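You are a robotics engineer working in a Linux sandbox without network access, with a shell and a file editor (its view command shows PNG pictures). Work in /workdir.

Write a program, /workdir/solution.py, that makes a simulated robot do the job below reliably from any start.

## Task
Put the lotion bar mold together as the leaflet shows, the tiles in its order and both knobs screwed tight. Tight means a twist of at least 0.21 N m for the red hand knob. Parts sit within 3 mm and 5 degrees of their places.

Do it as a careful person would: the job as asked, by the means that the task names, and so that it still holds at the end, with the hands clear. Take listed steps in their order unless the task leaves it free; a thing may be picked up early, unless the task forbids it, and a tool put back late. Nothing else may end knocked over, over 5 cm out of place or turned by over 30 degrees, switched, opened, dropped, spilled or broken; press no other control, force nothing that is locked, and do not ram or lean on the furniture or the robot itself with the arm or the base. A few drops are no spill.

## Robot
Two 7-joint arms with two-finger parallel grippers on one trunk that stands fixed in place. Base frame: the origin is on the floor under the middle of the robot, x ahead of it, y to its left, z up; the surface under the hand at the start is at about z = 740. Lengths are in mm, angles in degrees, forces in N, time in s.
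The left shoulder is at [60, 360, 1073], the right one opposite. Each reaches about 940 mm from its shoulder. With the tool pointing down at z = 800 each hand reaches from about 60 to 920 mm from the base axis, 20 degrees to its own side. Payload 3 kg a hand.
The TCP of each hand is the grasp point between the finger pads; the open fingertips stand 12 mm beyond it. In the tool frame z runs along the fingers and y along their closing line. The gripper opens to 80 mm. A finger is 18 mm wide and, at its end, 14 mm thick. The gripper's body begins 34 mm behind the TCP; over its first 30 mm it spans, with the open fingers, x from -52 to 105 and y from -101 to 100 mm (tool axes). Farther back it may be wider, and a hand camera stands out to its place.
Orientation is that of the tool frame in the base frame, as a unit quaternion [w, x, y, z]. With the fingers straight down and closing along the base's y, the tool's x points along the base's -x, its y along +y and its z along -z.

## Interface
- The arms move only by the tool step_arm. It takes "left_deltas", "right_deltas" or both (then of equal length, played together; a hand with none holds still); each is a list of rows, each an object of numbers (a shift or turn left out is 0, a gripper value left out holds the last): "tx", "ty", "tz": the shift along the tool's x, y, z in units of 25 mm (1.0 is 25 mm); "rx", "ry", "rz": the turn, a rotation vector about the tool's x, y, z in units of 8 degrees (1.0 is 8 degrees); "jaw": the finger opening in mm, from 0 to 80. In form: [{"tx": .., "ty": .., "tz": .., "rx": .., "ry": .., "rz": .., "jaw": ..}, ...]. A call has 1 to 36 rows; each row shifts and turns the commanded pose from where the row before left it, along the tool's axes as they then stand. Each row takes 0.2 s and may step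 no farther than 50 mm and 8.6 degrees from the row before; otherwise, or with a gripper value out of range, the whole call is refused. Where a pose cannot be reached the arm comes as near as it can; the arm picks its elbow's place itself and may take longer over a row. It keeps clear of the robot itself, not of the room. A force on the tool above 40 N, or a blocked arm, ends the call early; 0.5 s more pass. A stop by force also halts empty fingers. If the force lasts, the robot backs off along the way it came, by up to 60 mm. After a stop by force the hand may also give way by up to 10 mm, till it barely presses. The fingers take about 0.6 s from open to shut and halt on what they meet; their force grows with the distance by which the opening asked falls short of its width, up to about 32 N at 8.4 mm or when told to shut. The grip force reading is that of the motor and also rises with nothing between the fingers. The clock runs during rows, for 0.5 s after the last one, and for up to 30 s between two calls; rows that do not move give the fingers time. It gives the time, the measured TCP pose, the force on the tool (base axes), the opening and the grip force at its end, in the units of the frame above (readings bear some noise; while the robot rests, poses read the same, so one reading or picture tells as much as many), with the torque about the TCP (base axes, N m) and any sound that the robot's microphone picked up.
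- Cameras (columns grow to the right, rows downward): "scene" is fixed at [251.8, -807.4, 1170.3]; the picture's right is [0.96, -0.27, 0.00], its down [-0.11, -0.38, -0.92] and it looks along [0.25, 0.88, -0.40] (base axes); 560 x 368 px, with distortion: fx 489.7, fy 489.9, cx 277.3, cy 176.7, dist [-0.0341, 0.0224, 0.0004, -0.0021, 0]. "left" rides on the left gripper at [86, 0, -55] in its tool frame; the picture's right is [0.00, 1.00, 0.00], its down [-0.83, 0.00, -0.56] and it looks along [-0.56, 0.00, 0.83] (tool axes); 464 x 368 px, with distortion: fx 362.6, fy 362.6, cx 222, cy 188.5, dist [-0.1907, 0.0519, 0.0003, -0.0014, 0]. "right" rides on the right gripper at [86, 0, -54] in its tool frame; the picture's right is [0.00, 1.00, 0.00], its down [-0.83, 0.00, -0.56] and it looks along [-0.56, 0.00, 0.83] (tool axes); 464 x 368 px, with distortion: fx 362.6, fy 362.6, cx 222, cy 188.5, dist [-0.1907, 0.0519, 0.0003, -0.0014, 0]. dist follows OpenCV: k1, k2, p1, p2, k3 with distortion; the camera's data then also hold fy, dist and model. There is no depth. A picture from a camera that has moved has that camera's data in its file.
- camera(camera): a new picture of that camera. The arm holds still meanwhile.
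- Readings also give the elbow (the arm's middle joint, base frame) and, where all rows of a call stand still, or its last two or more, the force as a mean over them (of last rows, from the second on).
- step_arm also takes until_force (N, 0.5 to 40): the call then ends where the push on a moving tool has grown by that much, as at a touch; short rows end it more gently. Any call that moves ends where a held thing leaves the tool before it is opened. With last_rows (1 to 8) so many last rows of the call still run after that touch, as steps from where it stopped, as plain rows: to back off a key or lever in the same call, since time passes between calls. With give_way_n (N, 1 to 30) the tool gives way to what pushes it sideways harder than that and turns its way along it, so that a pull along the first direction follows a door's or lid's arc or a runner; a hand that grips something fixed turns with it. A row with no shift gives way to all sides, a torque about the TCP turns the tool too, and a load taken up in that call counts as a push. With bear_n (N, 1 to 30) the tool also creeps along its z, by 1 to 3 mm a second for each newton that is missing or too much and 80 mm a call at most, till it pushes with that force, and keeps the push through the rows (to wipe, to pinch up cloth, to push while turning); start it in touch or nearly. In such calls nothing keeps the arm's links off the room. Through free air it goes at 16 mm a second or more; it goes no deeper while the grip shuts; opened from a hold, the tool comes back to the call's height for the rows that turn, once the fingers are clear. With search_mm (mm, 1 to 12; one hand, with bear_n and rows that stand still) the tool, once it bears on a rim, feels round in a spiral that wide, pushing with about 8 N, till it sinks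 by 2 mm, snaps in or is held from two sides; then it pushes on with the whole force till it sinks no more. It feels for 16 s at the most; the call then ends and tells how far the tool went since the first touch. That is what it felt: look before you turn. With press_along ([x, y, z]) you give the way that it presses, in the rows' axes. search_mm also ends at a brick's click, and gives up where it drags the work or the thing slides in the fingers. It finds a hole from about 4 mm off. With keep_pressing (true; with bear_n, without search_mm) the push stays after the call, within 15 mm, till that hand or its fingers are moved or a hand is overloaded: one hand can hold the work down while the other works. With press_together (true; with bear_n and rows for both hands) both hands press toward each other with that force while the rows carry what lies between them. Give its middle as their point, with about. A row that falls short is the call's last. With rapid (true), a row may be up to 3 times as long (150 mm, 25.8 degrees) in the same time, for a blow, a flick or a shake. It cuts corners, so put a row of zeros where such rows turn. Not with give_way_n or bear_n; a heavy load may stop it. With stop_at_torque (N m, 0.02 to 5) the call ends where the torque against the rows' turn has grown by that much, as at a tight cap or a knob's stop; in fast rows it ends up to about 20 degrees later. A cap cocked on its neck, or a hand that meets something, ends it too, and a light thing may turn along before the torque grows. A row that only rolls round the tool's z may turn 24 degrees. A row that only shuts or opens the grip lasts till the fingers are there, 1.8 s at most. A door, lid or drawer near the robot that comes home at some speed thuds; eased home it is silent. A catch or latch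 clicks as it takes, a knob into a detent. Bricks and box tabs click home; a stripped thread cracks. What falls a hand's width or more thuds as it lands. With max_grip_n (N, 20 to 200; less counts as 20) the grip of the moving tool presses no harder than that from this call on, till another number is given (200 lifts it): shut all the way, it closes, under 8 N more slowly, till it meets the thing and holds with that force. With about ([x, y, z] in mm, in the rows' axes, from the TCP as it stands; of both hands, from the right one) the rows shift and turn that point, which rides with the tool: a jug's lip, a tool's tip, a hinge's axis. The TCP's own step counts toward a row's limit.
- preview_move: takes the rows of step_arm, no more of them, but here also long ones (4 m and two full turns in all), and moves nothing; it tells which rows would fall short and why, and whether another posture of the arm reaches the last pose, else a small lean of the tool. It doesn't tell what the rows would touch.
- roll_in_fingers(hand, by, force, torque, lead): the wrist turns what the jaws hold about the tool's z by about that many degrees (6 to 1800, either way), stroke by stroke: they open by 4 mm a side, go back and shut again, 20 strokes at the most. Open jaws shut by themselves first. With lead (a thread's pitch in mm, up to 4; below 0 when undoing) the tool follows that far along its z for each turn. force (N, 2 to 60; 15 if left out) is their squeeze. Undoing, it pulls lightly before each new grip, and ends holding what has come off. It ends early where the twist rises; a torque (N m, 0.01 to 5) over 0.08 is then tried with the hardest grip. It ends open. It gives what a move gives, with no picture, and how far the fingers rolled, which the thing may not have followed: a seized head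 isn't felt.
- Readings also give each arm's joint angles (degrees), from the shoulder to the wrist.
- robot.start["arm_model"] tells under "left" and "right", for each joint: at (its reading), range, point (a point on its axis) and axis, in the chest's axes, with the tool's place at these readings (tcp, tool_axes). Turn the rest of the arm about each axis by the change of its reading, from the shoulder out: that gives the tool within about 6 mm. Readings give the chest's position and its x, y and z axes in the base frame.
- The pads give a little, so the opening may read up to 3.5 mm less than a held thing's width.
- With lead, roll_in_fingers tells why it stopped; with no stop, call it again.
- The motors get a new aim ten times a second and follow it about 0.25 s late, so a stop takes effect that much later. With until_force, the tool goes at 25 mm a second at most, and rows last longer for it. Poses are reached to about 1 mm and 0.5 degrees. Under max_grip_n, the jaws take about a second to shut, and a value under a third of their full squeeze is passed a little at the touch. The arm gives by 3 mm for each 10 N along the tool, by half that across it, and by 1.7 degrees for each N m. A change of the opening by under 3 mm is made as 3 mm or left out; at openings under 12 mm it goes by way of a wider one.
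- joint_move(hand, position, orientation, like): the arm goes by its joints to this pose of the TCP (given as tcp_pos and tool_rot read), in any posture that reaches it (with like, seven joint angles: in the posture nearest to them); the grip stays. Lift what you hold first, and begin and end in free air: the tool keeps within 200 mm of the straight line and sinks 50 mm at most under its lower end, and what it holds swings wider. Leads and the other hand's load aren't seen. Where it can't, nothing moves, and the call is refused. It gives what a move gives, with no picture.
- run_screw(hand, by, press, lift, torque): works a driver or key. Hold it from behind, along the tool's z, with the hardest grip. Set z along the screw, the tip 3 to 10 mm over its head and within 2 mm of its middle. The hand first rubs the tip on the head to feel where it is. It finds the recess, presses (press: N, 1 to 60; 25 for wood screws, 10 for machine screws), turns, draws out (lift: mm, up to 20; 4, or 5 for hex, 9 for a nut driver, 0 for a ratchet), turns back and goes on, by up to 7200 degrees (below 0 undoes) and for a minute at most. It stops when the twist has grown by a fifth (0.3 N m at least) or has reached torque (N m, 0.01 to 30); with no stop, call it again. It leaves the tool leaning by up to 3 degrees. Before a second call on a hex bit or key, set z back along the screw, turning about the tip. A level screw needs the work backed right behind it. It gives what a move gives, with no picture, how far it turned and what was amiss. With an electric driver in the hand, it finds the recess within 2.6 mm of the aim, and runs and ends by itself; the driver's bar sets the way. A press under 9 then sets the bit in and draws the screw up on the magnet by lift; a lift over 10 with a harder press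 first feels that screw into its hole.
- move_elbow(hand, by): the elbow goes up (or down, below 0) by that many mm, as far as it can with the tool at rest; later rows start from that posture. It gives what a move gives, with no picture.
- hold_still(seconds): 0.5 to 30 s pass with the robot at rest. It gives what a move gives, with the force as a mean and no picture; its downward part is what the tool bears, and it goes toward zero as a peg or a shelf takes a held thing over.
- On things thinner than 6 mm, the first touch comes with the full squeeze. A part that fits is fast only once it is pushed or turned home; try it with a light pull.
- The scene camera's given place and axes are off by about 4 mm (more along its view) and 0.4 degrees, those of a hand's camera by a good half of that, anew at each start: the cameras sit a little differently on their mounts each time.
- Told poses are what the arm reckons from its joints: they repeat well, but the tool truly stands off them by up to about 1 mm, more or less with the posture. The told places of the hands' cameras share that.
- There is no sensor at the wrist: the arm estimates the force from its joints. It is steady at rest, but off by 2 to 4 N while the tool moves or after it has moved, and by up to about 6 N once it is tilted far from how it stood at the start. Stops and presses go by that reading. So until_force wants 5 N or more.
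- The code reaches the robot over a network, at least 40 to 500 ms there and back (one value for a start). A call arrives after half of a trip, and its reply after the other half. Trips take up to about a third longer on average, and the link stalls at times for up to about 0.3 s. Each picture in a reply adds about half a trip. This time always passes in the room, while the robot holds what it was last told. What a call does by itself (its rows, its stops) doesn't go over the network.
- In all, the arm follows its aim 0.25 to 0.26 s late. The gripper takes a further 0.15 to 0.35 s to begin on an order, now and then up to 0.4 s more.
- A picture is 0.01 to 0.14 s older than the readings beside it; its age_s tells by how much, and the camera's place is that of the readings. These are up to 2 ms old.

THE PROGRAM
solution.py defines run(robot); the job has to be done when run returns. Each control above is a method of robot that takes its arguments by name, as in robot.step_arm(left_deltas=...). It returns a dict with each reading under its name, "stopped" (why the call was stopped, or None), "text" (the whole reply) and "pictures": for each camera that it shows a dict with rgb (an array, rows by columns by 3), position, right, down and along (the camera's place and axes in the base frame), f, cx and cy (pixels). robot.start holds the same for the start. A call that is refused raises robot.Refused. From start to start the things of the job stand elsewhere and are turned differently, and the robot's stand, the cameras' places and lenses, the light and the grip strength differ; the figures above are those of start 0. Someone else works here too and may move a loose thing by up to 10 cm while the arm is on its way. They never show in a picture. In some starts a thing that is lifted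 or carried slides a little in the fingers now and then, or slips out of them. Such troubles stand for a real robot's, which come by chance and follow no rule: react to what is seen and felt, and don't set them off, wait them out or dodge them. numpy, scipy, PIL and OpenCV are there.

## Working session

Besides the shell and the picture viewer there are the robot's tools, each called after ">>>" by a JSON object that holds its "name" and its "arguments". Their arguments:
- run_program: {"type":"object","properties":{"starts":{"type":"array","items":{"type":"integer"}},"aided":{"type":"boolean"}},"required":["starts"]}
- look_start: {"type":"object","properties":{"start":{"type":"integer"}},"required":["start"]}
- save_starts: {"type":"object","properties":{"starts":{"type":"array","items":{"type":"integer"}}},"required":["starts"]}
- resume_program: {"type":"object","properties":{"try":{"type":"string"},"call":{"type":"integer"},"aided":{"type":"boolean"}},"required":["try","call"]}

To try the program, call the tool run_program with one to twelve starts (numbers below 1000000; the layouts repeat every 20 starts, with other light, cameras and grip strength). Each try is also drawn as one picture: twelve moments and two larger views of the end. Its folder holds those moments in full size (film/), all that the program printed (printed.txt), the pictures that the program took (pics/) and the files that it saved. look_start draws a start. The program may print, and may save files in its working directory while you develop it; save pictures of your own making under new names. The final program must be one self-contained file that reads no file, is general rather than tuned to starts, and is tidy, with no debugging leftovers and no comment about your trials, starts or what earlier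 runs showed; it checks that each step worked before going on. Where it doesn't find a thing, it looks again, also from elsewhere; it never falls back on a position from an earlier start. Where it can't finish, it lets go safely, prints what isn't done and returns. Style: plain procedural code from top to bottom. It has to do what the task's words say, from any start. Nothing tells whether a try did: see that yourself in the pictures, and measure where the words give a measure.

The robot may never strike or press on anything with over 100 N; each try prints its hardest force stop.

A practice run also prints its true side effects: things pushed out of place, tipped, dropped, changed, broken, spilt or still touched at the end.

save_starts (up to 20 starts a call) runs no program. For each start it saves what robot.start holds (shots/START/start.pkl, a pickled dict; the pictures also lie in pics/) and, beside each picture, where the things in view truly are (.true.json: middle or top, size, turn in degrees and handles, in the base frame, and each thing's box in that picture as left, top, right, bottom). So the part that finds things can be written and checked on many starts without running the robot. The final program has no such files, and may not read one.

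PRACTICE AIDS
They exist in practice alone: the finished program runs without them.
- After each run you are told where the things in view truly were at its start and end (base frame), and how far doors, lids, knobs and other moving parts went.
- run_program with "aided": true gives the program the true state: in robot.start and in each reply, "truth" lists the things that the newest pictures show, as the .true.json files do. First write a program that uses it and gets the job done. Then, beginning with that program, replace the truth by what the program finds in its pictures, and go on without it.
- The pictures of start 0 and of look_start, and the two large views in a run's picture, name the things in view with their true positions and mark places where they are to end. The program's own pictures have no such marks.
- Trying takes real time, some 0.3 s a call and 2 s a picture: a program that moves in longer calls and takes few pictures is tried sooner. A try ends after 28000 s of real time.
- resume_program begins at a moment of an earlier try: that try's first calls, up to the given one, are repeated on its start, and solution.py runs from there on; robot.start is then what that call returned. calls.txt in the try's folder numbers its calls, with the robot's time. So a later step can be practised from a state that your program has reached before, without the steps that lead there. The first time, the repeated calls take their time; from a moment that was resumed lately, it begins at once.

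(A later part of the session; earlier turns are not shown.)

```bash
cd /workdir && wc -l src/*.py && cat build.sh && ls runs | tail -20
```

```text
   75 src/a_geom.py
  182 src/b_models.py
  182 src/c_fit.py
  140 src/d_find.py
   71 src/e_arm.py
  146 src/f_room.py
  118 src/g_grip.py
  251 src/h_measure.py
  301 src/i_job.py
 1466 total
#!/bin/bash
# usage: build.sh [extra files]  -> solution.py
cd /workdir; cat src/[a-z]_*.py "$@" > solution.py
020_start43
020_start44
020_start46
020_start47
020_start48
021_start43
022_start21
022_start23
022_start26
022_start30
022_start35
022_start38
023_start49
023_start50
023_start53
023_start55
023_start61
023_start63
023_start66
023_start67
```

```bash
cd /workdir && cat src/i_job.py
```

```text
# ---------------------------------------------------------------- the job

PRESS_AT = {"tile": [(0, 0, TILE_THICK)], "wall": [(x, 0, WALL_HEIGHT) for x in (-80, 80)],
            "end": [(x, 0, PLATE_HEIGHT) for x in (-16, 16)], "divider": [(x, 0, PLATE_HEIGHT) for x in (-16, 16)],
            "frame": [(x, 0, FRAME_THICK) for x in (-110, 110)]}
# a part that stays less than this over its seat is well started in it
STARTED = {"tile": 4, "wall": 4.5, "end": 16, "divider": 16, "frame": 10, "knob": 10}
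KNOB_SEATS = [shift(u, 0, MOLD_TOP + FRAME_THICK) for u in (STUD_AT, -STUD_AT)]
THREAD = 1.25


def let_go(arm, width):
    """Opens the fingers a little and draws them up off the part."""
    move(arm, jaw=min(max(width + RELEASE_GAP, arm["opening"]), OPEN), rest=2)
    arm["load"] = None
    move(arm, shift(z=35) @ arm["aim"], pace=12)


def holding(arm, width):
    return width - min(4, width / 2) < arm["opening"] < width + 5


def pick(job, plan):
    """Grips and lifts the part. Tells how it went: "held", "again" or "lost"."""
    arm, part, grip, width = plan["arm"], plan["part"], plan["grip"], plan["width"]
    planned = part["pose"]
    if not travel(job, arm, raised(shift(z=70) @ planned @ grip, HOVER), jaw=OPEN):
        part["trouble"][arm["hand"]] += 10
        return "again"
    views = [look(arm)]
    if not remeasure(job, views, part, 5):
        return "lost"
    if length(difference(part["pose"], planned)) > 8:
        return "again"
    closing = (part["pose"] @ grip)[:3, 1]
    above = shift(*(22 * ((0, 0, 1) - closing[2] * closing)))
    move(arm, jaw=min(width + PICK_GAP, OPEN), rest=0)
    move(arm, above @ part["pose"] @ grip, pace=15, rest=2)
    if not remeasure(job, views + [look(arm)], part, 1.5):
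        return "lost"
    move(arm, part["pose"] @ grip, pace=5, until_force=10)
    if length(difference(arm["pose"], part["pose"] @ grip)[:3]) > 3:
        part["trouble"][arm["hand"]] += 2
        move(arm, above @ arm["aim"], pace=10)
        return "lost"
    miss = inverse(part["pose"] @ grip) @ arm["pose"]
    arm["load"], arm["held"] = part, inverse(grip @ shift(miss[0, 3], 0, miss[2, 3]) @ turn(y=rotation_vector(miss)[1]))
    if bottom(part["kind"], part["pose"]) < BOARD_TOP + 14:
        part["home"] = part["pose"]
    move(arm, jaw=0, rest=2)
    if not holding(arm, width):
        let_go(arm, max(width, arm["opening"]))
        return "lost"
    move(arm, shift(z=25) @ arm["aim"], pace=8)
    return "held"


def set_down(job, plan):
    """Sets a tile or knob down on a free spot of the board, and any other part back where it was."""
    arm, part, width = plan["arm"], plan["part"], plan["width"]
    goal = free_spot(job, arm, plan.get("tilt", 0)) if part["kind"] in MIDDLE else None
    level = bottom(part["kind"], part["home"]) if goal is None else BOARD_TOP
    if goal is None:
        goal = part["home"] @ inverse(arm["held"])
    travel(job, arm, shift(z=20) @ goal)
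    if holding(arm, width):
        measure_load(arm, [look(arm)])
        move(arm, shift(z=level - 1 - bottom(part["kind"], goal @ arm["held"])) @ goal, pace=4, until_force=7)
    part["pose"] = arm["pose"] @ arm["held"]
    let_go(arm, width + 6)


def line_up(job, arm, seat, width):
    """Brings the load over its seat. Gives the tool's pose with the load seated, or None."""
    entry, goal = ENTRY[arm["load"]["kind"]], job["base"]["pose"] @ seat @ inverse(arm["held"])
    if not travel(job, arm, shift(z=entry + 35) @ goal):
        return None
    views = [look(arm)]
    for _ in range(3):
        move(arm, shift(z=entry + 11) @ goal, pace=6, until_force=15)
        views.append(look(arm))
        mold = mold_in_view(job, views[-1:]) if holding(arm, width) and measure_load(arm, views[-2:]) else None
        if mold is None:
            return None
        goal = mold @ seat @ inverse(arm["held"])
        error = difference(goal, views[-1]["tool"])
        if length(error[:2]) < 2.5 and length(error[3:]) < 2:
            break
    return goal


def bear_down(arm, **options):
    rows = {arm["hand"] + "_deltas": [{} for _ in range(8)]}
    take_reading(arm, arm["robot"].step_arm(**rows, bear_n=10, press_along=(-arm["pose"][2, :3]).tolist(), **options))
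    arm["aim"] = arm["pose"]


def push_home(arm, goal, kind):
    """Lowers the load into its seat; if it sticks, presses, and then feels round. Gives how far short it stays."""
    move(arm, shift(z=ENTRY[kind] + 3) @ goal, pace=5)
    move(arm, shift(z=-2) @ goal, pace=3, until_force=8, rest=0)
    for limit, options in ((1.5, {}), (3, {"search_mm": 3})):
        if arm["pose"][2, 3] - goal[2, 3] > limit + 8 * (kind == "knob"):
            bear_down(arm, **options)
    return arm["pose"][2, 3] - goal[2, 3]


def sits(part, seat, off):
    """Tells whether a part is in its seat, and notes it; a knob need only be on its stud."""
    if off is None or lean(off) > 3.5:
        return False
    if part["kind"] == "knob":
        there, place = length(off[:2, 3]) < 3 and off[2, 3] < 9, flat_pose(0, 0, off[2, 3], heading(off))
    else:
        errors = apply(off, PRESS_AT[part["kind"]]) - PRESS_AT[part["kind"]]
        there = length(errors.mean(0)[:2]) < 2.4 and -4 < errors[:, 2].max() < 2 and abs(heading(off)) < 3.5
        place = shift(*off[:2, 3])
    if there:
        part["seat"] = seat @ place
    return there


def press_down(job, part):
    """Presses with the shut fingers on the higher end of a part that sticks in its seat."""
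    spot = max(apply(part["pose"], PRESS_AT[part["kind"]]), key=lambda point: point[2])
    others = obstacles(job["things"], part)
    tools = [tool_pose(*spot + (0, 0, FINGERTIP), heading(part["pose"]) + yaw) for yaw in range(0, 360, 90)]
    arm, tool = min(itertools.product(job["arms"], tools),
                    key=lambda pair: effort(pair[0]["hand"], pair[1]) + crowding(pair[1], 0, others))
    if travel(job, arm, raised(shift(z=20) @ tool, HOVER), jaw=0):
        move(arm, shift(z=6) @ tool, pace=10)
        move(arm, shift(z=-ENTRY[part["kind"]] - 5) @ tool, pace=3, until_force=20, rest=0)
        move(arm, shift(z=30) @ tool, pace=12)


def see_home(job, part, seat):
    """Looks at a part from two sides, and presses it down if it sticks. Tells "seated", "again" or "lost"."""
    middle = apply(job["base"]["pose"] @ seat, np.mean(PRESS_AT.get(part["kind"], [MIDDLE["knob"]]), axis=0))
    for presses_left in (2, 1, 0):
        off = misfit(job, look_around(job, middle, 260 if part["kind"] in ("wall", "frame") else 200), part, seat)
        if off is None:
            return "lost"
        if sits(part, seat, off):
            return "seated"
        if length(off[:2, 3]) > 3 or off[2, 3] > STARTED[part["kind"]] or part["kind"] == "knob" or not presses_left:
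            return "again"
        press_down(job, part)


def insert(job, plan):
    """Puts the load into its seat. Tells "seated", "again" or "lost"."""
    arm, part, seat, width = plan["arm"], plan["part"], plan["seat"], plan["width"]
    for _ in range(3):
        goal = line_up(job, arm, seat, width) if holding(arm, width) else None
        if not holding(arm, width):
            part["pose"], arm["load"] = arm["pose"] @ arm["held"], None
            return "lost"
        if goal is None:
            break
        if push_home(arm, goal, part["kind"]) < STARTED[part["kind"]]:
            let_go(arm, width)
            return see_home(job, part, seat)
        move(arm, shift(z=ENTRY[part["kind"]] + 11) @ goal, pace=6)
    part["trouble"][arm["hand"]] += 2
    set_down(job, plan)
    measure_mold(job)
    return "lost"


def choose(job, parts, seat):
    """The best plan for any of the parts: straight to the seat, else by way of a free spot."""
    best = None
    for part in parts:
        best = seat_plan(job, part, seat, best["cost"] if best else 25) or best
    if parts[0]["kind"] in MIDDLE and (best is None or best["cost"] > 9):
        plans = filter(None, [best] + [regrip_plan(job, part) for part in parts])
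        best = min(plans, key=lambda plan: plan["cost"] + 6 * (plan["seat"] is None), default=None)
    return best


def search_for(job, part):
    """Looks for a part where it was last or where it came from, and failing that all over the table."""
    if part["kind"] in MIDDLE:
        part["pose"] = shift(z=BOARD_TOP - bottom(part["kind"], part["pose"])) @ part["pose"]
        found = inspect(job, part)
    else:
        part["pose"] = part["home"]
        views = look_around(job, apply(part["home"], (0, 0, 15)), 250)
        found = views and remeasure(job, views, part, 5)
    if not found:
        find_loose(job, overview(job))


def mount(job, kind, colour, seat):
    """Gets a part of this kind into the seat, first of all one that sticks there. Tells whether it did."""
    for _ in range(8):
        parts = loose(job, kind, colour)
        if not parts or not all(part["inspected"] or inspect(job, part) for part in parts):
            find_loose(job, overview(job))
            continue
        stuck = [part for part in parts if length(difference(part["pose"], job["base"]["pose"] @ seat)[:2]) < 12]
        plan = choose(job, stuck or parts, seat)
        if plan is None:
            break
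        outcome = pick(job, plan)
        if outcome == "held" and plan["seat"] is None:
            set_down(job, plan)
        elif outcome == "held":
            outcome = insert(job, plan)
        if outcome == "seated":
            return True
        if outcome != "again":
            search_for(job, plan["part"])
    return False


def knob_on(job, seat):
    knobs = [thing for thing in seated(job) if thing["kind"] == "knob"]
    return next((knob for knob in knobs if length(difference(knob["seat"], seat)[:2]) < 10), None)


def knob_stays(job, arm, knob, seat):
    """Measures a knob on its stud anew; if it has come off, looks for it."""
    if sits(knob, seat, misfit(job, [look(arm)], knob, seat)) or see_home(job, knob, seat) == "seated":
        return True
    knob["seat"] = None
    search_for(job, knob)
    return False


def turn_knob(job, knob, seat):
    """Screws a knob on by some turns with the hardest grip. Tells whether it is down and turns no further."""
    tools = [tool_pose(*apply(knob["pose"], (0, 0, 16)), yaw) for yaw in range(0, 360, 15)]
    arm, tool = min(itertools.product(job["arms"], tools), key=lambda pair: effort(pair[0]["hand"], pair[1]))
    travel(job, arm, shift(z=35) @ tool, jaw=48)
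    if not knob_stays(job, arm, knob, seat):
        return False
    before = inverse(seat) @ knob["seat"]
    tool[:3, 3] = apply(knob["pose"], (0, 0, 16))
    if not (travel(job, arm, shift(z=35) @ tool, jaw=48) and move(arm, tool, pace=6, until_force=10)):
        move(arm, shift(z=35) @ tool, pace=12)
        return False
    angle = 210.0 + 60 * int(np.clip((before[2, 3] - 1.5) * 6 / THREAD, 0, 11))
    reply = arm["robot"].roll_in_fingers(hand=arm["hand"], by=angle, lead=THREAD, force=60, torque=0.6)
    take_reading(arm, reply)
    arm["aim"] = arm["pose"]
    let_go(arm, 32)
    if not knob_stays(job, arm, knob, seat):
        return False
    after = inverse(seat) @ knob["seat"]
    followed = abs(wrapped(heading(before) - heading(after), 60))
    slid = abs(wrapped(reply["fingers rolled"], 60)) > 20 and followed < 10
    return after[2, 3] < 3 and (slid or "twist" in (reply["stopped"] or ""))


def tighten(job):
    """Screws the knobs down by turns, since one alone would lever the frame up. Tells whether both are tight."""
    for _ in range(12):
        if not all(knob_on(job, seat) or mount(job, "knob", "red", seat) for seat in KNOB_SEATS):
            return False
        if all([turn_knob(job, knob_on(job, seat), seat) for seat in KNOB_SEATS]):
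            return True
    return False


def steps(job):
    """The leaflet's steps: a name, the part's kind and colour, and its seat. Plates go to the farthest seat first."""
    plates = np.mean([thing["home"][:3, 3] for thing in job["things"] if thing["kind"] == "divider stand"], axis=0)
    way = -np.sign(apply(inverse(job["base"]["pose"]), plates)[0])
    return ([(f"{colour} tile", "tile", colour, flat_pose(PITCH * (i - 2), 0, BASE_TOP, 90)) for i, colour in enumerate(job["order"])]
            + [("wall", "wall", "pale", shift(0, v, WALL_FOOT)) for v in (WALL_AT, -WALL_AT)]
            + [("end", "end", "teal", flat_pose(way * u, 0, BASE_TOP, 90)) for u in (END_AT, -END_AT)]
            + [("divider", "divider", "pale", flat_pose(way * PITCH * u, 0, BASE_TOP, 90)) for u in (1.5, 0.5, -0.5, -1.5)]
            + [("clamp frame", "frame", "dark", shift(z=MOLD_TOP))] + [("knob", "knob", "red", seat) for seat in KNOB_SEATS])


def prepare(robot):
    job = {"arms": [new_arm(robot, hand) for hand in SIDE], "things": [], "rounds": 0}
    views = overview(job)
    find_scene(job, views)
    measure_mold(job)
    find_loose(job, views)
    return job


def run(robot):
    job = prepare(robot)
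    try:
        for name, kind, colour, seat in steps(job)[len(seated(job)) - 1:]:
            if not mount(job, kind, colour, seat):
                raise RuntimeError("gave up")
        name = "tightening"
        if not tighten(job):
            raise RuntimeError("gave up")
    except RuntimeError as error:
        print("Not done:", name, error)
        arm = min(job["arms"], key=lambda arm: arm["pose"][2, 3])
        move(arm, raised(arm["aim"], 950)); look(arm); arm["load"] = None
        travel(job, arm, tool_pose(560, 100, 1080, 0, 20)); look(arm)
    for arm in job["arms"]:
        park(job, arm)
```

```bash
cd /workdir && cat src/a_geom.py src/b_models.py src/c_fit.py
```

```text
"""Puts the lotion bar mold together: tiles, walls, ends, dividers, clamp frame, knobs.

Lengths are in mm and angles in degrees. A pose is a 4 x 4 matrix. Every part is
found by its colour, and measured by fitting its edges to the hand cameras' pictures.
"""
import itertools

import cv2
import numpy as np
from scipy import ndimage
from scipy.spatial.transform import Rotation


# ---------------------------------------------------------------- poses

def shift(x=0.0, y=0.0, z=0.0):
    pose = np.eye(4)
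    pose[:3, 3] = x, y, z
    return pose


def turn(x=0.0, y=0.0, z=0.0):
    """The pose that turns by this rotation vector."""
    pose = np.eye(4)
    pose[:3, :3] = Rotation.from_rotvec([x, y, z], degrees=True).as_matrix()
    return pose


def inverse(pose):
    back = np.eye(4)
    back[:3, :3] = pose[:3, :3].T
    back[:3, 3] = -pose[:3, :3].T @ pose[:3, 3]
    return back


def apply(pose, points):
    return np.asarray(points, float) @ pose[:3, :3].T + pose[:3, 3]


def rotation_vector(pose):
    return Rotation.from_matrix(pose[:3, :3]).as_rotvec(degrees=True)


def difference(pose, other):
    """Shift and turn that lead from other to pose, in base axes."""
    return np.r_[pose[:3, 3] - other[:3, 3], rotation_vector(pose @ inverse(other))]


def nudged(pose, step):
    """The pose shifted and turned about its own origin, in base axes."""
    moved = turn(*step[3:]) @ pose
    moved[:3, 3] = pose[:3, 3] + step[:3]
    return moved


def heading(pose):
    return np.degrees(np.arctan2(pose[1, 0], pose[0, 0]))


def lean(pose):
    return np.degrees(np.arccos(np.clip(pose[2, 2], -1, 1)))


def wrapped(angle, period=360.0):
    return (angle + period / 2) % period - period / 2


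def flat_pose(x, y, z, yaw):
    return shift(x, y, z) @ turn(z=yaw)


def length(vector):
    return float(np.linalg.norm(vector))


# ---------------------------------------------------------------- the parts' shapes
# A shape holds points on its edges, the edges' directions, and boxes that fill it.
# Its origin is the middle of its underside, its x runs along its length.

BASE_TOP = 20.0
STUD_AT, STUD_TOP = 133.0, 79.0
PITCH = 40.0
WALL_AT, WALL_FOOT, WALL_HEIGHT = 32.0, 14.0, 44.0
END_AT = 102.0
PLATE_HEIGHT = 38.0
MOLD_TOP = BASE_TOP + PLATE_HEIGHT
FRAME_THICK = 8.0
TILE_THICK = 12.0
FINGERTIP = 12.0


def line(start, end, spacing=2.0, facing=(0, 0, 0), also=(0, 0, 0), margin=1.0):
    """Points on a straight edge; it counts only when seen from the sides facing and also."""
    start, end = np.array(start, float), np.array(end, float)
    size = length(end - start)
    along = (end - start) / size
    count = max(1, int(round((size - 2 * margin) / spacing)))
    steps = margin + (np.arange(count) + 0.5) * (size - 2 * margin) / count
    return np.c_[start + steps[:, None] * along, np.tile(np.r_[along, facing, also], (count, 1))]


def outline(corners, spacing=2.0):
    return [line(a, b, spacing) for a, b in zip(corners, corners[1:] + corners[:1])]


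def rectangle(x0, x1, y0, y1, z, spacing=2.0):
    return outline([(x0, y0, z), (x1, y0, z), (x1, y1, z), (x0, y1, z)], spacing)


def bevelled(x0, x1, y0, y1, z, bevel, spacing=2.0):
    """The outline of a top with bevelled edges: a bevel's foot where it is seen, else its head."""
    edges = []
    for inset, height, side in ((0, z - bevel, 1), (bevel, z, -1)):
        a, b, c, d = x0 + inset, x1 - inset, y0 + inset, y1 - inset
        edges += [line((a, y, height), (b, y, height), spacing, (0, side * s, side)) for y, s in ((c, -1), (d, 1))]
        edges += [line((x, c, height), (x, d, height), spacing / 2, (side * s, 0, side)) for x, s in ((a, -1), (b, 1))]
    return edges


def uprights(x0, x1, y0, y1, z0, z1, spacing=2.0):
    return [line((x, y, z0), (x, y, z1), spacing) for x in (x0, x1) for y in (y0, y1)]


def circle(x, y, z, radius, count):
    a = np.arange(count) * 2 * np.pi / count
    return [np.c_[x + radius * np.cos(a), y + radius * np.sin(a), z + 0 * a, -np.sin(a), np.cos(a), 0 * a]]


def column(x, radius, lobes, low, high):
    """The upright outlines, the lower rim and the upper rim of a round body with six lobes of that size."""
    a, up = np.arange(60) * np.pi / 30, np.array([0, 0, 1.0])
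    rim = (radius + lobes * np.cos(6 * a))[:, None] * np.c_[np.cos(a), np.sin(a), 0 * a] + (x, 0, 0)
    along = np.roll(rim, -1, 0) - np.roll(rim, 1, 0)
    along /= np.linalg.norm(along, axis=1)[:, None]
    out = np.cross(along, up)
    sides = [line(point + low * up, point + high * up, 2.0, side * before, -side * after) for side in (-1, 1)
             for point, before, after in zip(rim, out + np.roll(out, 1, 0), out + np.roll(out, -1, 0))]
    rims = [[np.c_[rim + z * up, along, out], np.c_[rim + z * up, along, way + 0.4 * out, -out]]
            for z, way in ((low, -up), (high, up))]
    return sides, *rims


def lattice(boxes, inset):
    """Points about 4 mm apart, fewer in large boxes, that fill the boxes up to inset from their faces."""
    points = [np.zeros((0, 3))]
    for box in boxes:
        axes = [np.linspace(low + inset, high - inset, int(min(60, 2 + (high - low) // 4.5))) for low, high in box]
        points.append(np.stack(np.meshgrid(*axes), -1).reshape(-1, 3))
    return np.vstack(points)


def shape(edges, boxes):
    samples = np.vstack([np.zeros((0, 12))] + [np.pad(edge, ((0, 0), (0, 12 - edge.shape[1]))) for edge in edges])
    return {"points": samples[:, :3], "along": samples[:, 3:6], "facing": samples[:, 6:9], "also": samples[:, 9:],
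            "boxes": np.array(boxes, float).reshape(-1, 3, 2)}


def base_shape():
    edges = rectangle(-150.1, 150.1, -50.1, 50.1, BASE_TOP, 3) + [line((-100, -43, BASE_TOP), (100, -43, BASE_TOP), 3)]
    for i in range(-2, 3):
        edges += bevelled(i * PITCH - 7.1, i * PITCH + 7.1, -18.1, 18.1, BASE_TOP + 5, 2.0)
    boxes = [(-150, 150, -50, 50, 0, BASE_TOP)]
    for x in (-STUD_AT, STUD_AT):
        edges += column(x, 4, 0, MOLD_TOP, STUD_TOP - 1)[0]
        boxes += [(x - a, x + a, -b, b, BASE_TOP, STUD_TOP) for a, b in ((3.5, 1.9), (1.9, 3.5))]
    return shape(edges, boxes)


def tile_shape():
    """A tile's edges are rounded, so they count only where they make its outline."""
    half, middle, edges = np.array([27, 17, TILE_THICK / 2]) - 0.2, np.array([0, 0, TILE_THICK / 2]), []
    for (first, second, along), a, b in itertools.product(itertools.permutations(np.eye(3)), (-1, 1), (-1, 1)):
        centre = middle + half * (a * first + b * second)
        edges.append(line(centre - half * along, centre + half * along, 2.0, a * first, -b * second))
    return shape(edges, [np.c_[middle - half, middle + half].ravel()])


def wall_shape():
    ends = [-118, -106.3, -97.7, -62.3, -57.7, -22.3, -17.7]
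    ends += [-x for x in reversed(ends)]
    top = WALL_HEIGHT - 1
    edges, boxes = rectangle(-118, 118, -4, 4, 0, 5), [(-118, 118, -4, 4, 0, 25)]
    for x0, x1 in zip(ends[::2], ends[1::2]):
        edges += bevelled(x0, x1, -4, 4, WALL_HEIGHT, 1.0, 2.5) + uprights(x0, x1, -4, 4, 25, top, 3)
        boxes.append((x0, x1, -4, 4, 25, top))
    return shape(edges + uprights(-118, 118, -4, 4, 0, 25), boxes)


def plate_shape(thickness):
    """Seen end on, only the short edges tell where a plate is along its length, so they get many points."""
    half = thickness / 2
    edges = [line((-46, y, PLATE_HEIGHT), (46, y, PLATE_HEIGHT), 3) for y in (-half, half)]
    edges += [line((side * x, -half, z), (side * x, half, z), thickness / 24, margin=0.7)
              for side in (-1, 1) for x, z in ((46, 0.7), (45.7, PLATE_HEIGHT - 0.2))]
    edges += uprights(-46, 46, -half, half, 1, PLATE_HEIGHT, 3)
    boxes = [(-46, 46, -half, half, 21, PLATE_HEIGHT)]
    for x0, x1 in ((-46, -36.5), (-27.5, 27.5), (36.5, 46)):
        edges += [line((x0, y, 0.5), (x1, y, 0.5)) for y in (-half, half)]
        boxes.append((x0, x1, -half, half, 0.5, 21))
    for x0, x1 in ((-36.5, -27.5), (27.5, 36.5)):
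        edges += uprights(x0, x1, -half, half, 2, 21)
        edges += [line((x0, y, 21), (x1, y, 21)) for y in (-half, half)]
    return shape(edges, boxes)


def frame_shape():
    edges = rectangle(-148, 148, -39, 39, FRAME_THICK, 3) + rectangle(-148, 148, -39, 39, 0, 3)
    edges += rectangle(-100, 100, -27, 27, FRAME_THICK, 3) + rectangle(-100, 100, -27, 27, 0, 3)
    for x in (-STUD_AT, STUD_AT):
        edges += circle(x, 0, FRAME_THICK, 4.5, 20)
    boxes = [(-148, -100, -39, 39), (100, 148, -39, 39), (-100, 100, -39, -27), (-100, 100, 27, 39)]
    return shape(edges, [box + (0, FRAME_THICK) for box in boxes])


def knob_shape():
    boss, foot, _ = column(0, 8.9, 0, 0, 6)
    edges = sum(column(0, 15.45, 0.88, 7.4, 17.4), []) + boss + [rim[::2] for rim in foot]
    head = [(-x, x, -y, y, 7.7, 17.1) for x, y in ((14.2, 4), (12, 8), (7.8, 11.8), (3, 13.9))]
    return shape(edges, head + [(-6.2, 6.2, -6.2, 6.2, 0.3, 7.7)])


def joined(pairs):
    """One shape out of (shape, pose) pairs."""
    edges = [np.hstack([apply(pose, form["points"])] + [form[key] @ pose[:3, :3].T for key in ("along", "facing", "also")])
             for form, pose in pairs]
    corners = [apply(pose, list(itertools.product(*box))) for form, pose in pairs for box in form["boxes"]]
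    return shape(edges, [np.c_[points.min(0), points.max(0)] for points in corners])


def finger_shape(opening):
    """Both fingers in the tool frame."""
    half = opening / 2
    boxes = []
    for side in (-1, 1):
        boxes.append((-10, 10, *sorted((side * (half + 1.4), side * (half + 16))), -9, 12.5))
        boxes.append((-12, 12, *sorted((side * (half + 4), side * (half + 28))), -34, -3))
    return shape([], boxes)


def finger_marks(opening):
    """Edges on the fingers' sides that face the camera, in the tool frame."""
    marks = (((9.15, -6), (9.1, 8)), ((14.15, -6), (14.05, 8)), ((0, 8.5), (13, 8.5)), ((0, -6.5), (9, -6.5)),
             ((7.6, -7), (0.3, -14.4)))
    return shape([line((9, side * (opening / 2 + y0), z0), (9, side * (opening / 2 + y1), z1), 0.6)
                  for side in (-1, 1) for (y0, z0), (y1, z1) in marks], [])


SHAPES = {"base": base_shape(), "tile": tile_shape(), "wall": wall_shape(), "end": plate_shape(8.0),
          "divider": plate_shape(4.0), "frame": frame_shape(), "knob": knob_shape(),
          "board": shape([], [(-330, 330, -161, 161, -10, 0)]), "leaflet": shape([], [(-220, 220, 0, 315, -120, 0)]),
          "frame stand": shape([], [(x - 6, x + 6, -46, 46, -12, 0) for x in (-80, 80)]),
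          "wall stand": shape([], [(x - 14, x + 14, -13, 13, 0, 10) for x in (-75, 75)]),
          "end stand": shape([], [(-22, 22, -13, 13, 0, 10)]), "divider stand": shape([], [(-22, 22, -11, 11, 0, 10)])}
for form in SHAPES.values():
    form["inner"] = lattice(form["boxes"], 1.5)


# ---------------------------------------------------------------- pictures and edge fitting

MOUNT = shift(85.7, 0, -54.6) @ turn(y=-34.26) @ turn(z=90)


def make_view(picture, opening, mount, gain=1.0):
    """A hand camera's picture with the poses of the tool and the camera."""
    told = np.eye(4)
    told[:3, :3] = Rotation.from_matrix(np.c_[picture["right"], picture["down"], picture["along"]]).as_matrix()
    told[:3, 3] = picture["position"]
    tool = told @ inverse(MOUNT)
    rgb = np.asarray(picture["rgb"], np.float32)
    smooth = cv2.GaussianBlur(rgb, (0, 0), 0.7)
    hsv = cv2.cvtColor(smooth * np.float32(gain) / 255, cv2.COLOR_RGB2HSV)
    return {"picture": picture, "rgb": rgb, "smooth": smooth, "hsv": hsv, "tool": tool, "camera": tool @ mount,
            "opening": opening, "focal": np.array([picture["f"], picture["fy"]]),
            "centre": np.array([picture["cx"], picture["cy"]]), "dist": np.array(picture["dist"], float)}


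def project(view, points):
    """Pixels of points; those that are out of sight come to lie far outside the picture."""
    local = apply(inverse(view["camera"]), points)
    depth = np.maximum(local[..., 2], 1e-3)
    x, y = np.clip(local[..., 0] / depth, -1.5, 1.5), np.clip(local[..., 1] / depth, -1.5, 1.5)
    k1, k2, p1, p2, k3 = view["dist"]
    r2 = x * x + y * y
    radial = 1 + r2 * (k1 + r2 * (k2 + r2 * k3))
    bent = np.stack([x * radial + 2 * p1 * x * y + p2 * (r2 + 2 * x * x),
                     y * radial + p1 * (r2 + 2 * y * y) + 2 * p2 * x * y], -1)
    bent[local[..., 2] < 5] = 9
    return bent * view["focal"] + view["centre"]


def on_level(view, pixels, z):
    """Where the sight lines of pixels meet the level z."""
    matrix = np.array([[view["focal"][0], 0, view["centre"][0]], [0, view["focal"][1], view["centre"][1]], [0, 0, 1]])
    plain = cv2.undistortPoints(np.asarray(pixels, float).reshape(-1, 1, 2), matrix, view["dist"]).reshape(-1, 2)
    rays = np.c_[plain, np.ones(len(plain))] @ view["camera"][:3, :3].T
    eye = view["camera"][:3, 3]
    return eye + rays * ((z - eye[2]) / rays[:, 2:])


def in_picture(view, pixels, margin):
    height, width = view["rgb"].shape[:2]
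    return ((pixels >= margin) & (pixels <= [width - 1 - margin, height - 1 - margin])).all(-1)


def sample(image, pixels):
    """The image's values at an array of rows by columns of pixels."""
    pixels = pixels.astype(np.float32)
    return cv2.remap(image, pixels[..., 0], pixels[..., 1], cv2.INTER_LINEAR, borderMode=cv2.BORDER_REPLICATE)


def hidden(view, points, form, pose, grow):
    """Which points the shape at this pose hides from the camera."""
    back = inverse(pose)
    start = apply(back, points)
    way = apply(back, view["camera"][:3, 3]) - start
    way[np.abs(way) < 1e-9] = 1e-9
    covered = np.zeros(len(start), bool)
    for box in form["boxes"]:
        a, b = (box[:, 0] - grow - start) / way, (box[:, 1] + grow - start) / way
        enter, leave = np.minimum(a, b).max(1), np.maximum(a, b).min(1)
        covered |= (enter < leave) & (leave > 0) & (enter < 1)
    return covered


def in_sight(view, points, others, margin=3):
    """Which points lie in the picture, clear of the fingers and of the other (shape, pose) pairs."""
    clear = in_picture(view, project(view, points), margin)
    for form, pose in [(finger_shape(view["opening"]), view["tool"]), *others]:
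        clear[clear] = ~hidden(view, points[clear], form, pose, 0.9)
    return clear


def edge_probes(view, form, pose, others, reach):
    """Edge points in sight, how the pixel across the edge changes with them, and the contrast across."""
    points = apply(pose, form["points"])
    keep = in_sight(view, points, others, 4)
    keep[keep] = ~hidden(view, points[keep], form, pose, -0.05)
    sight = apply(inverse(pose), view["camera"][:3, 3]) - form["points"]
    keep &= ((form["facing"] * sight).sum(1) >= 0) & ((form["also"] * sight).sum(1) >= 0)
    points, along = points[keep], form["along"][keep] @ pose[:3, :3].T
    pixels = project(view, points)
    slope = np.stack([(project(view, points + 0.1 * axis) - pixels) / 0.1 for axis in np.eye(3)], -1)
    tangent = np.einsum("nij,nj->ni", slope, along)
    size = np.linalg.norm(tangent, axis=1)
    tangent /= np.maximum(size, 1e-9)[:, None]
    normal = tangent[:, ::-1] * [1, -1]
    offsets = np.arange(-reach - 0.5, reach + 0.6, 0.5)
    probes = {"points": points, "pixels": pixels, "slope": np.einsum("ni,nij->nj", normal, slope), "offsets": offsets[1:-1],
              "contrast": np.zeros((len(points), len(offsets) - 2))}
    if len(points):
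        across = pixels[:, None] + offsets[:, None] * normal[:, None]
        colours = sum(sample(view["smooth"], across + t * tangent[:, None]) for t in (-1.2, 0, 1.2)) / 3
        change = colours[:, 2:] - colours[:, :-2]
        grey = change.mean(-1)
        tint = np.linalg.norm(change - grey[..., None], axis=-1)
        probes["contrast"] = np.hypot(grey, 1.5 * tint) / (colours[:, 1:-1].mean(-1) + 40)
        probes["contrast"] *= (size > 0.25 * np.linalg.norm(slope[:, 0], axis=1))[:, None]
    return probes


def nearest_edges(probes, spread):
    """For each probe the offset in pixels of the edge that it sees best, and a weight."""
    contrast, offsets = probes["contrast"], probes["offsets"]
    middle = contrast[:, 1:-1]
    peak = (middle >= contrast[:, :-2]) & (middle > contrast[:, 2:]) & (middle > 0.015)
    score = peak * np.sqrt(middle) * np.exp(-0.5 * (offsets[1:-1] / spread) ** 2)
    best, rows = score.argmax(1), np.arange(len(contrast))
    before, at, after = contrast[rows, best], contrast[rows, best + 1], contrast[rows, best + 2]
    fine = np.clip(0.5 * (before - after) / np.minimum(before - 2 * at + after, -1e-9), -1, 1)
    return offsets[best + 1] + 0.5 * fine, peak[rows, best] * at ** 2 / (at ** 2 + 0.04 ** 2)


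def pose_slopes(probes, frame):
    """Pixels across each edge for a mm of shift along, and a degree of turn about, the frame's axes."""
    turning = np.radians(np.cross(probes["points"] - frame[:3, 3], probes["slope"]))
    return np.c_[probes["slope"] @ frame[:3, :3], turning @ frame[:3, :3]]


def best_step(views, form, pose, frame, others, search):
    """The step, of those up to search along the frame's axes, that lays most edges on edges."""
    slopes = np.abs(np.vstack([pose_slopes(edge_probes(view, form, pose, others, 1), frame) for view in views]))
    if len(slopes) < 10:
        return np.zeros(6)
    sway = np.percentile(slopes, 95, axis=0) * search
    counts = np.ceil(sway / 1.5)
    while np.prod(2 * counts + 1) > 12000:
        counts[counts.argmax()] -= 1
    steps = np.array(list(itertools.product(*[np.linspace(-s, s, 2 * int(n) + 1) * (n > 0)
                                               for s, n in zip(search, counts)])))
    coarseness = max(1.0, (sway / np.maximum(counts, 1)).max())
    reach = int(min(60, (slopes @ search).max())) + 2
    score = np.zeros(len(steps))
    for view in views:
        probes = edge_probes(view, form, pose, others, reach)
        value = ndimage.gaussian_filter1d(probes["contrast"] / (probes["contrast"] + 0.08), coarseness, axis=1)
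        for row, slope in zip(value, pose_slopes(probes, frame)):
            score += np.interp(steps @ slope, probes["offsets"], row)
    return steps[score.argmax()]


def stepped(pose, step):
    return pose @ shift(*step[:3]) @ turn(*step[3:])


def fit(views, form, guess, others, search, freedom, pivot=np.eye(4)):
    """The pose near guess at which the shape's edges lie on the pictures' edges, and the share that do.

    search and freedom are three shifts and three turns along the axes of pivot, a pose on the
    shape: how far to look, and how far the pose is likely to be from the guess.
    """
    frame, back, stiffness = guess @ pivot, inverse(pivot), 1 / np.array(freedom, float) ** 2
    if search is not None:
        frame = stepped(frame, best_step(views, form, guess, frame, others, np.array(search, float)))
    for spread in (3.0, 2.2, 1.6, 1.2, 1.0, 1.0):
        local = inverse(guess @ pivot) @ frame
        matrix, pull = np.diag(stiffness), -stiffness * np.r_[local[:3, 3], rotation_vector(local)]
        hits = []
        for view in views:
            probes = edge_probes(view, form, frame @ back, others, int(2 * spread) + 1)
            offset, weight = nearest_edges(probes, spread)
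            hits += list((np.abs(offset) < 1.0) & (weight > 0.3))
            weight = 0.1 * weight / (1 + (2 * offset / spread) ** 2) ** 2
            slopes = pose_slopes(probes, frame)
            matrix = matrix + slopes.T @ (slopes * weight[:, None])
            pull = pull + slopes.T @ (weight * offset)
        if len(hits) < 12:
            return guess, 0.0
        frame = stepped(frame, np.linalg.solve(matrix, pull))
    return frame @ back, float(np.mean(hits))


def camera_mount(views):
    """Where the camera truly sits on the hand, from pictures of its own open fingers."""
    alone = [dict(view, tool=shift(z=-1000), camera=MOUNT) for view in views]
    seen, share = fit(alone, finger_marks(views[0]["opening"]), np.eye(4), (), search=(8, 8, 8, 0, 0, 0),
                      freedom=(9, 9, 9, 0.33, 0.33, 0.33))
    return inverse(seen) @ MOUNT if share > 0.5 else None
```

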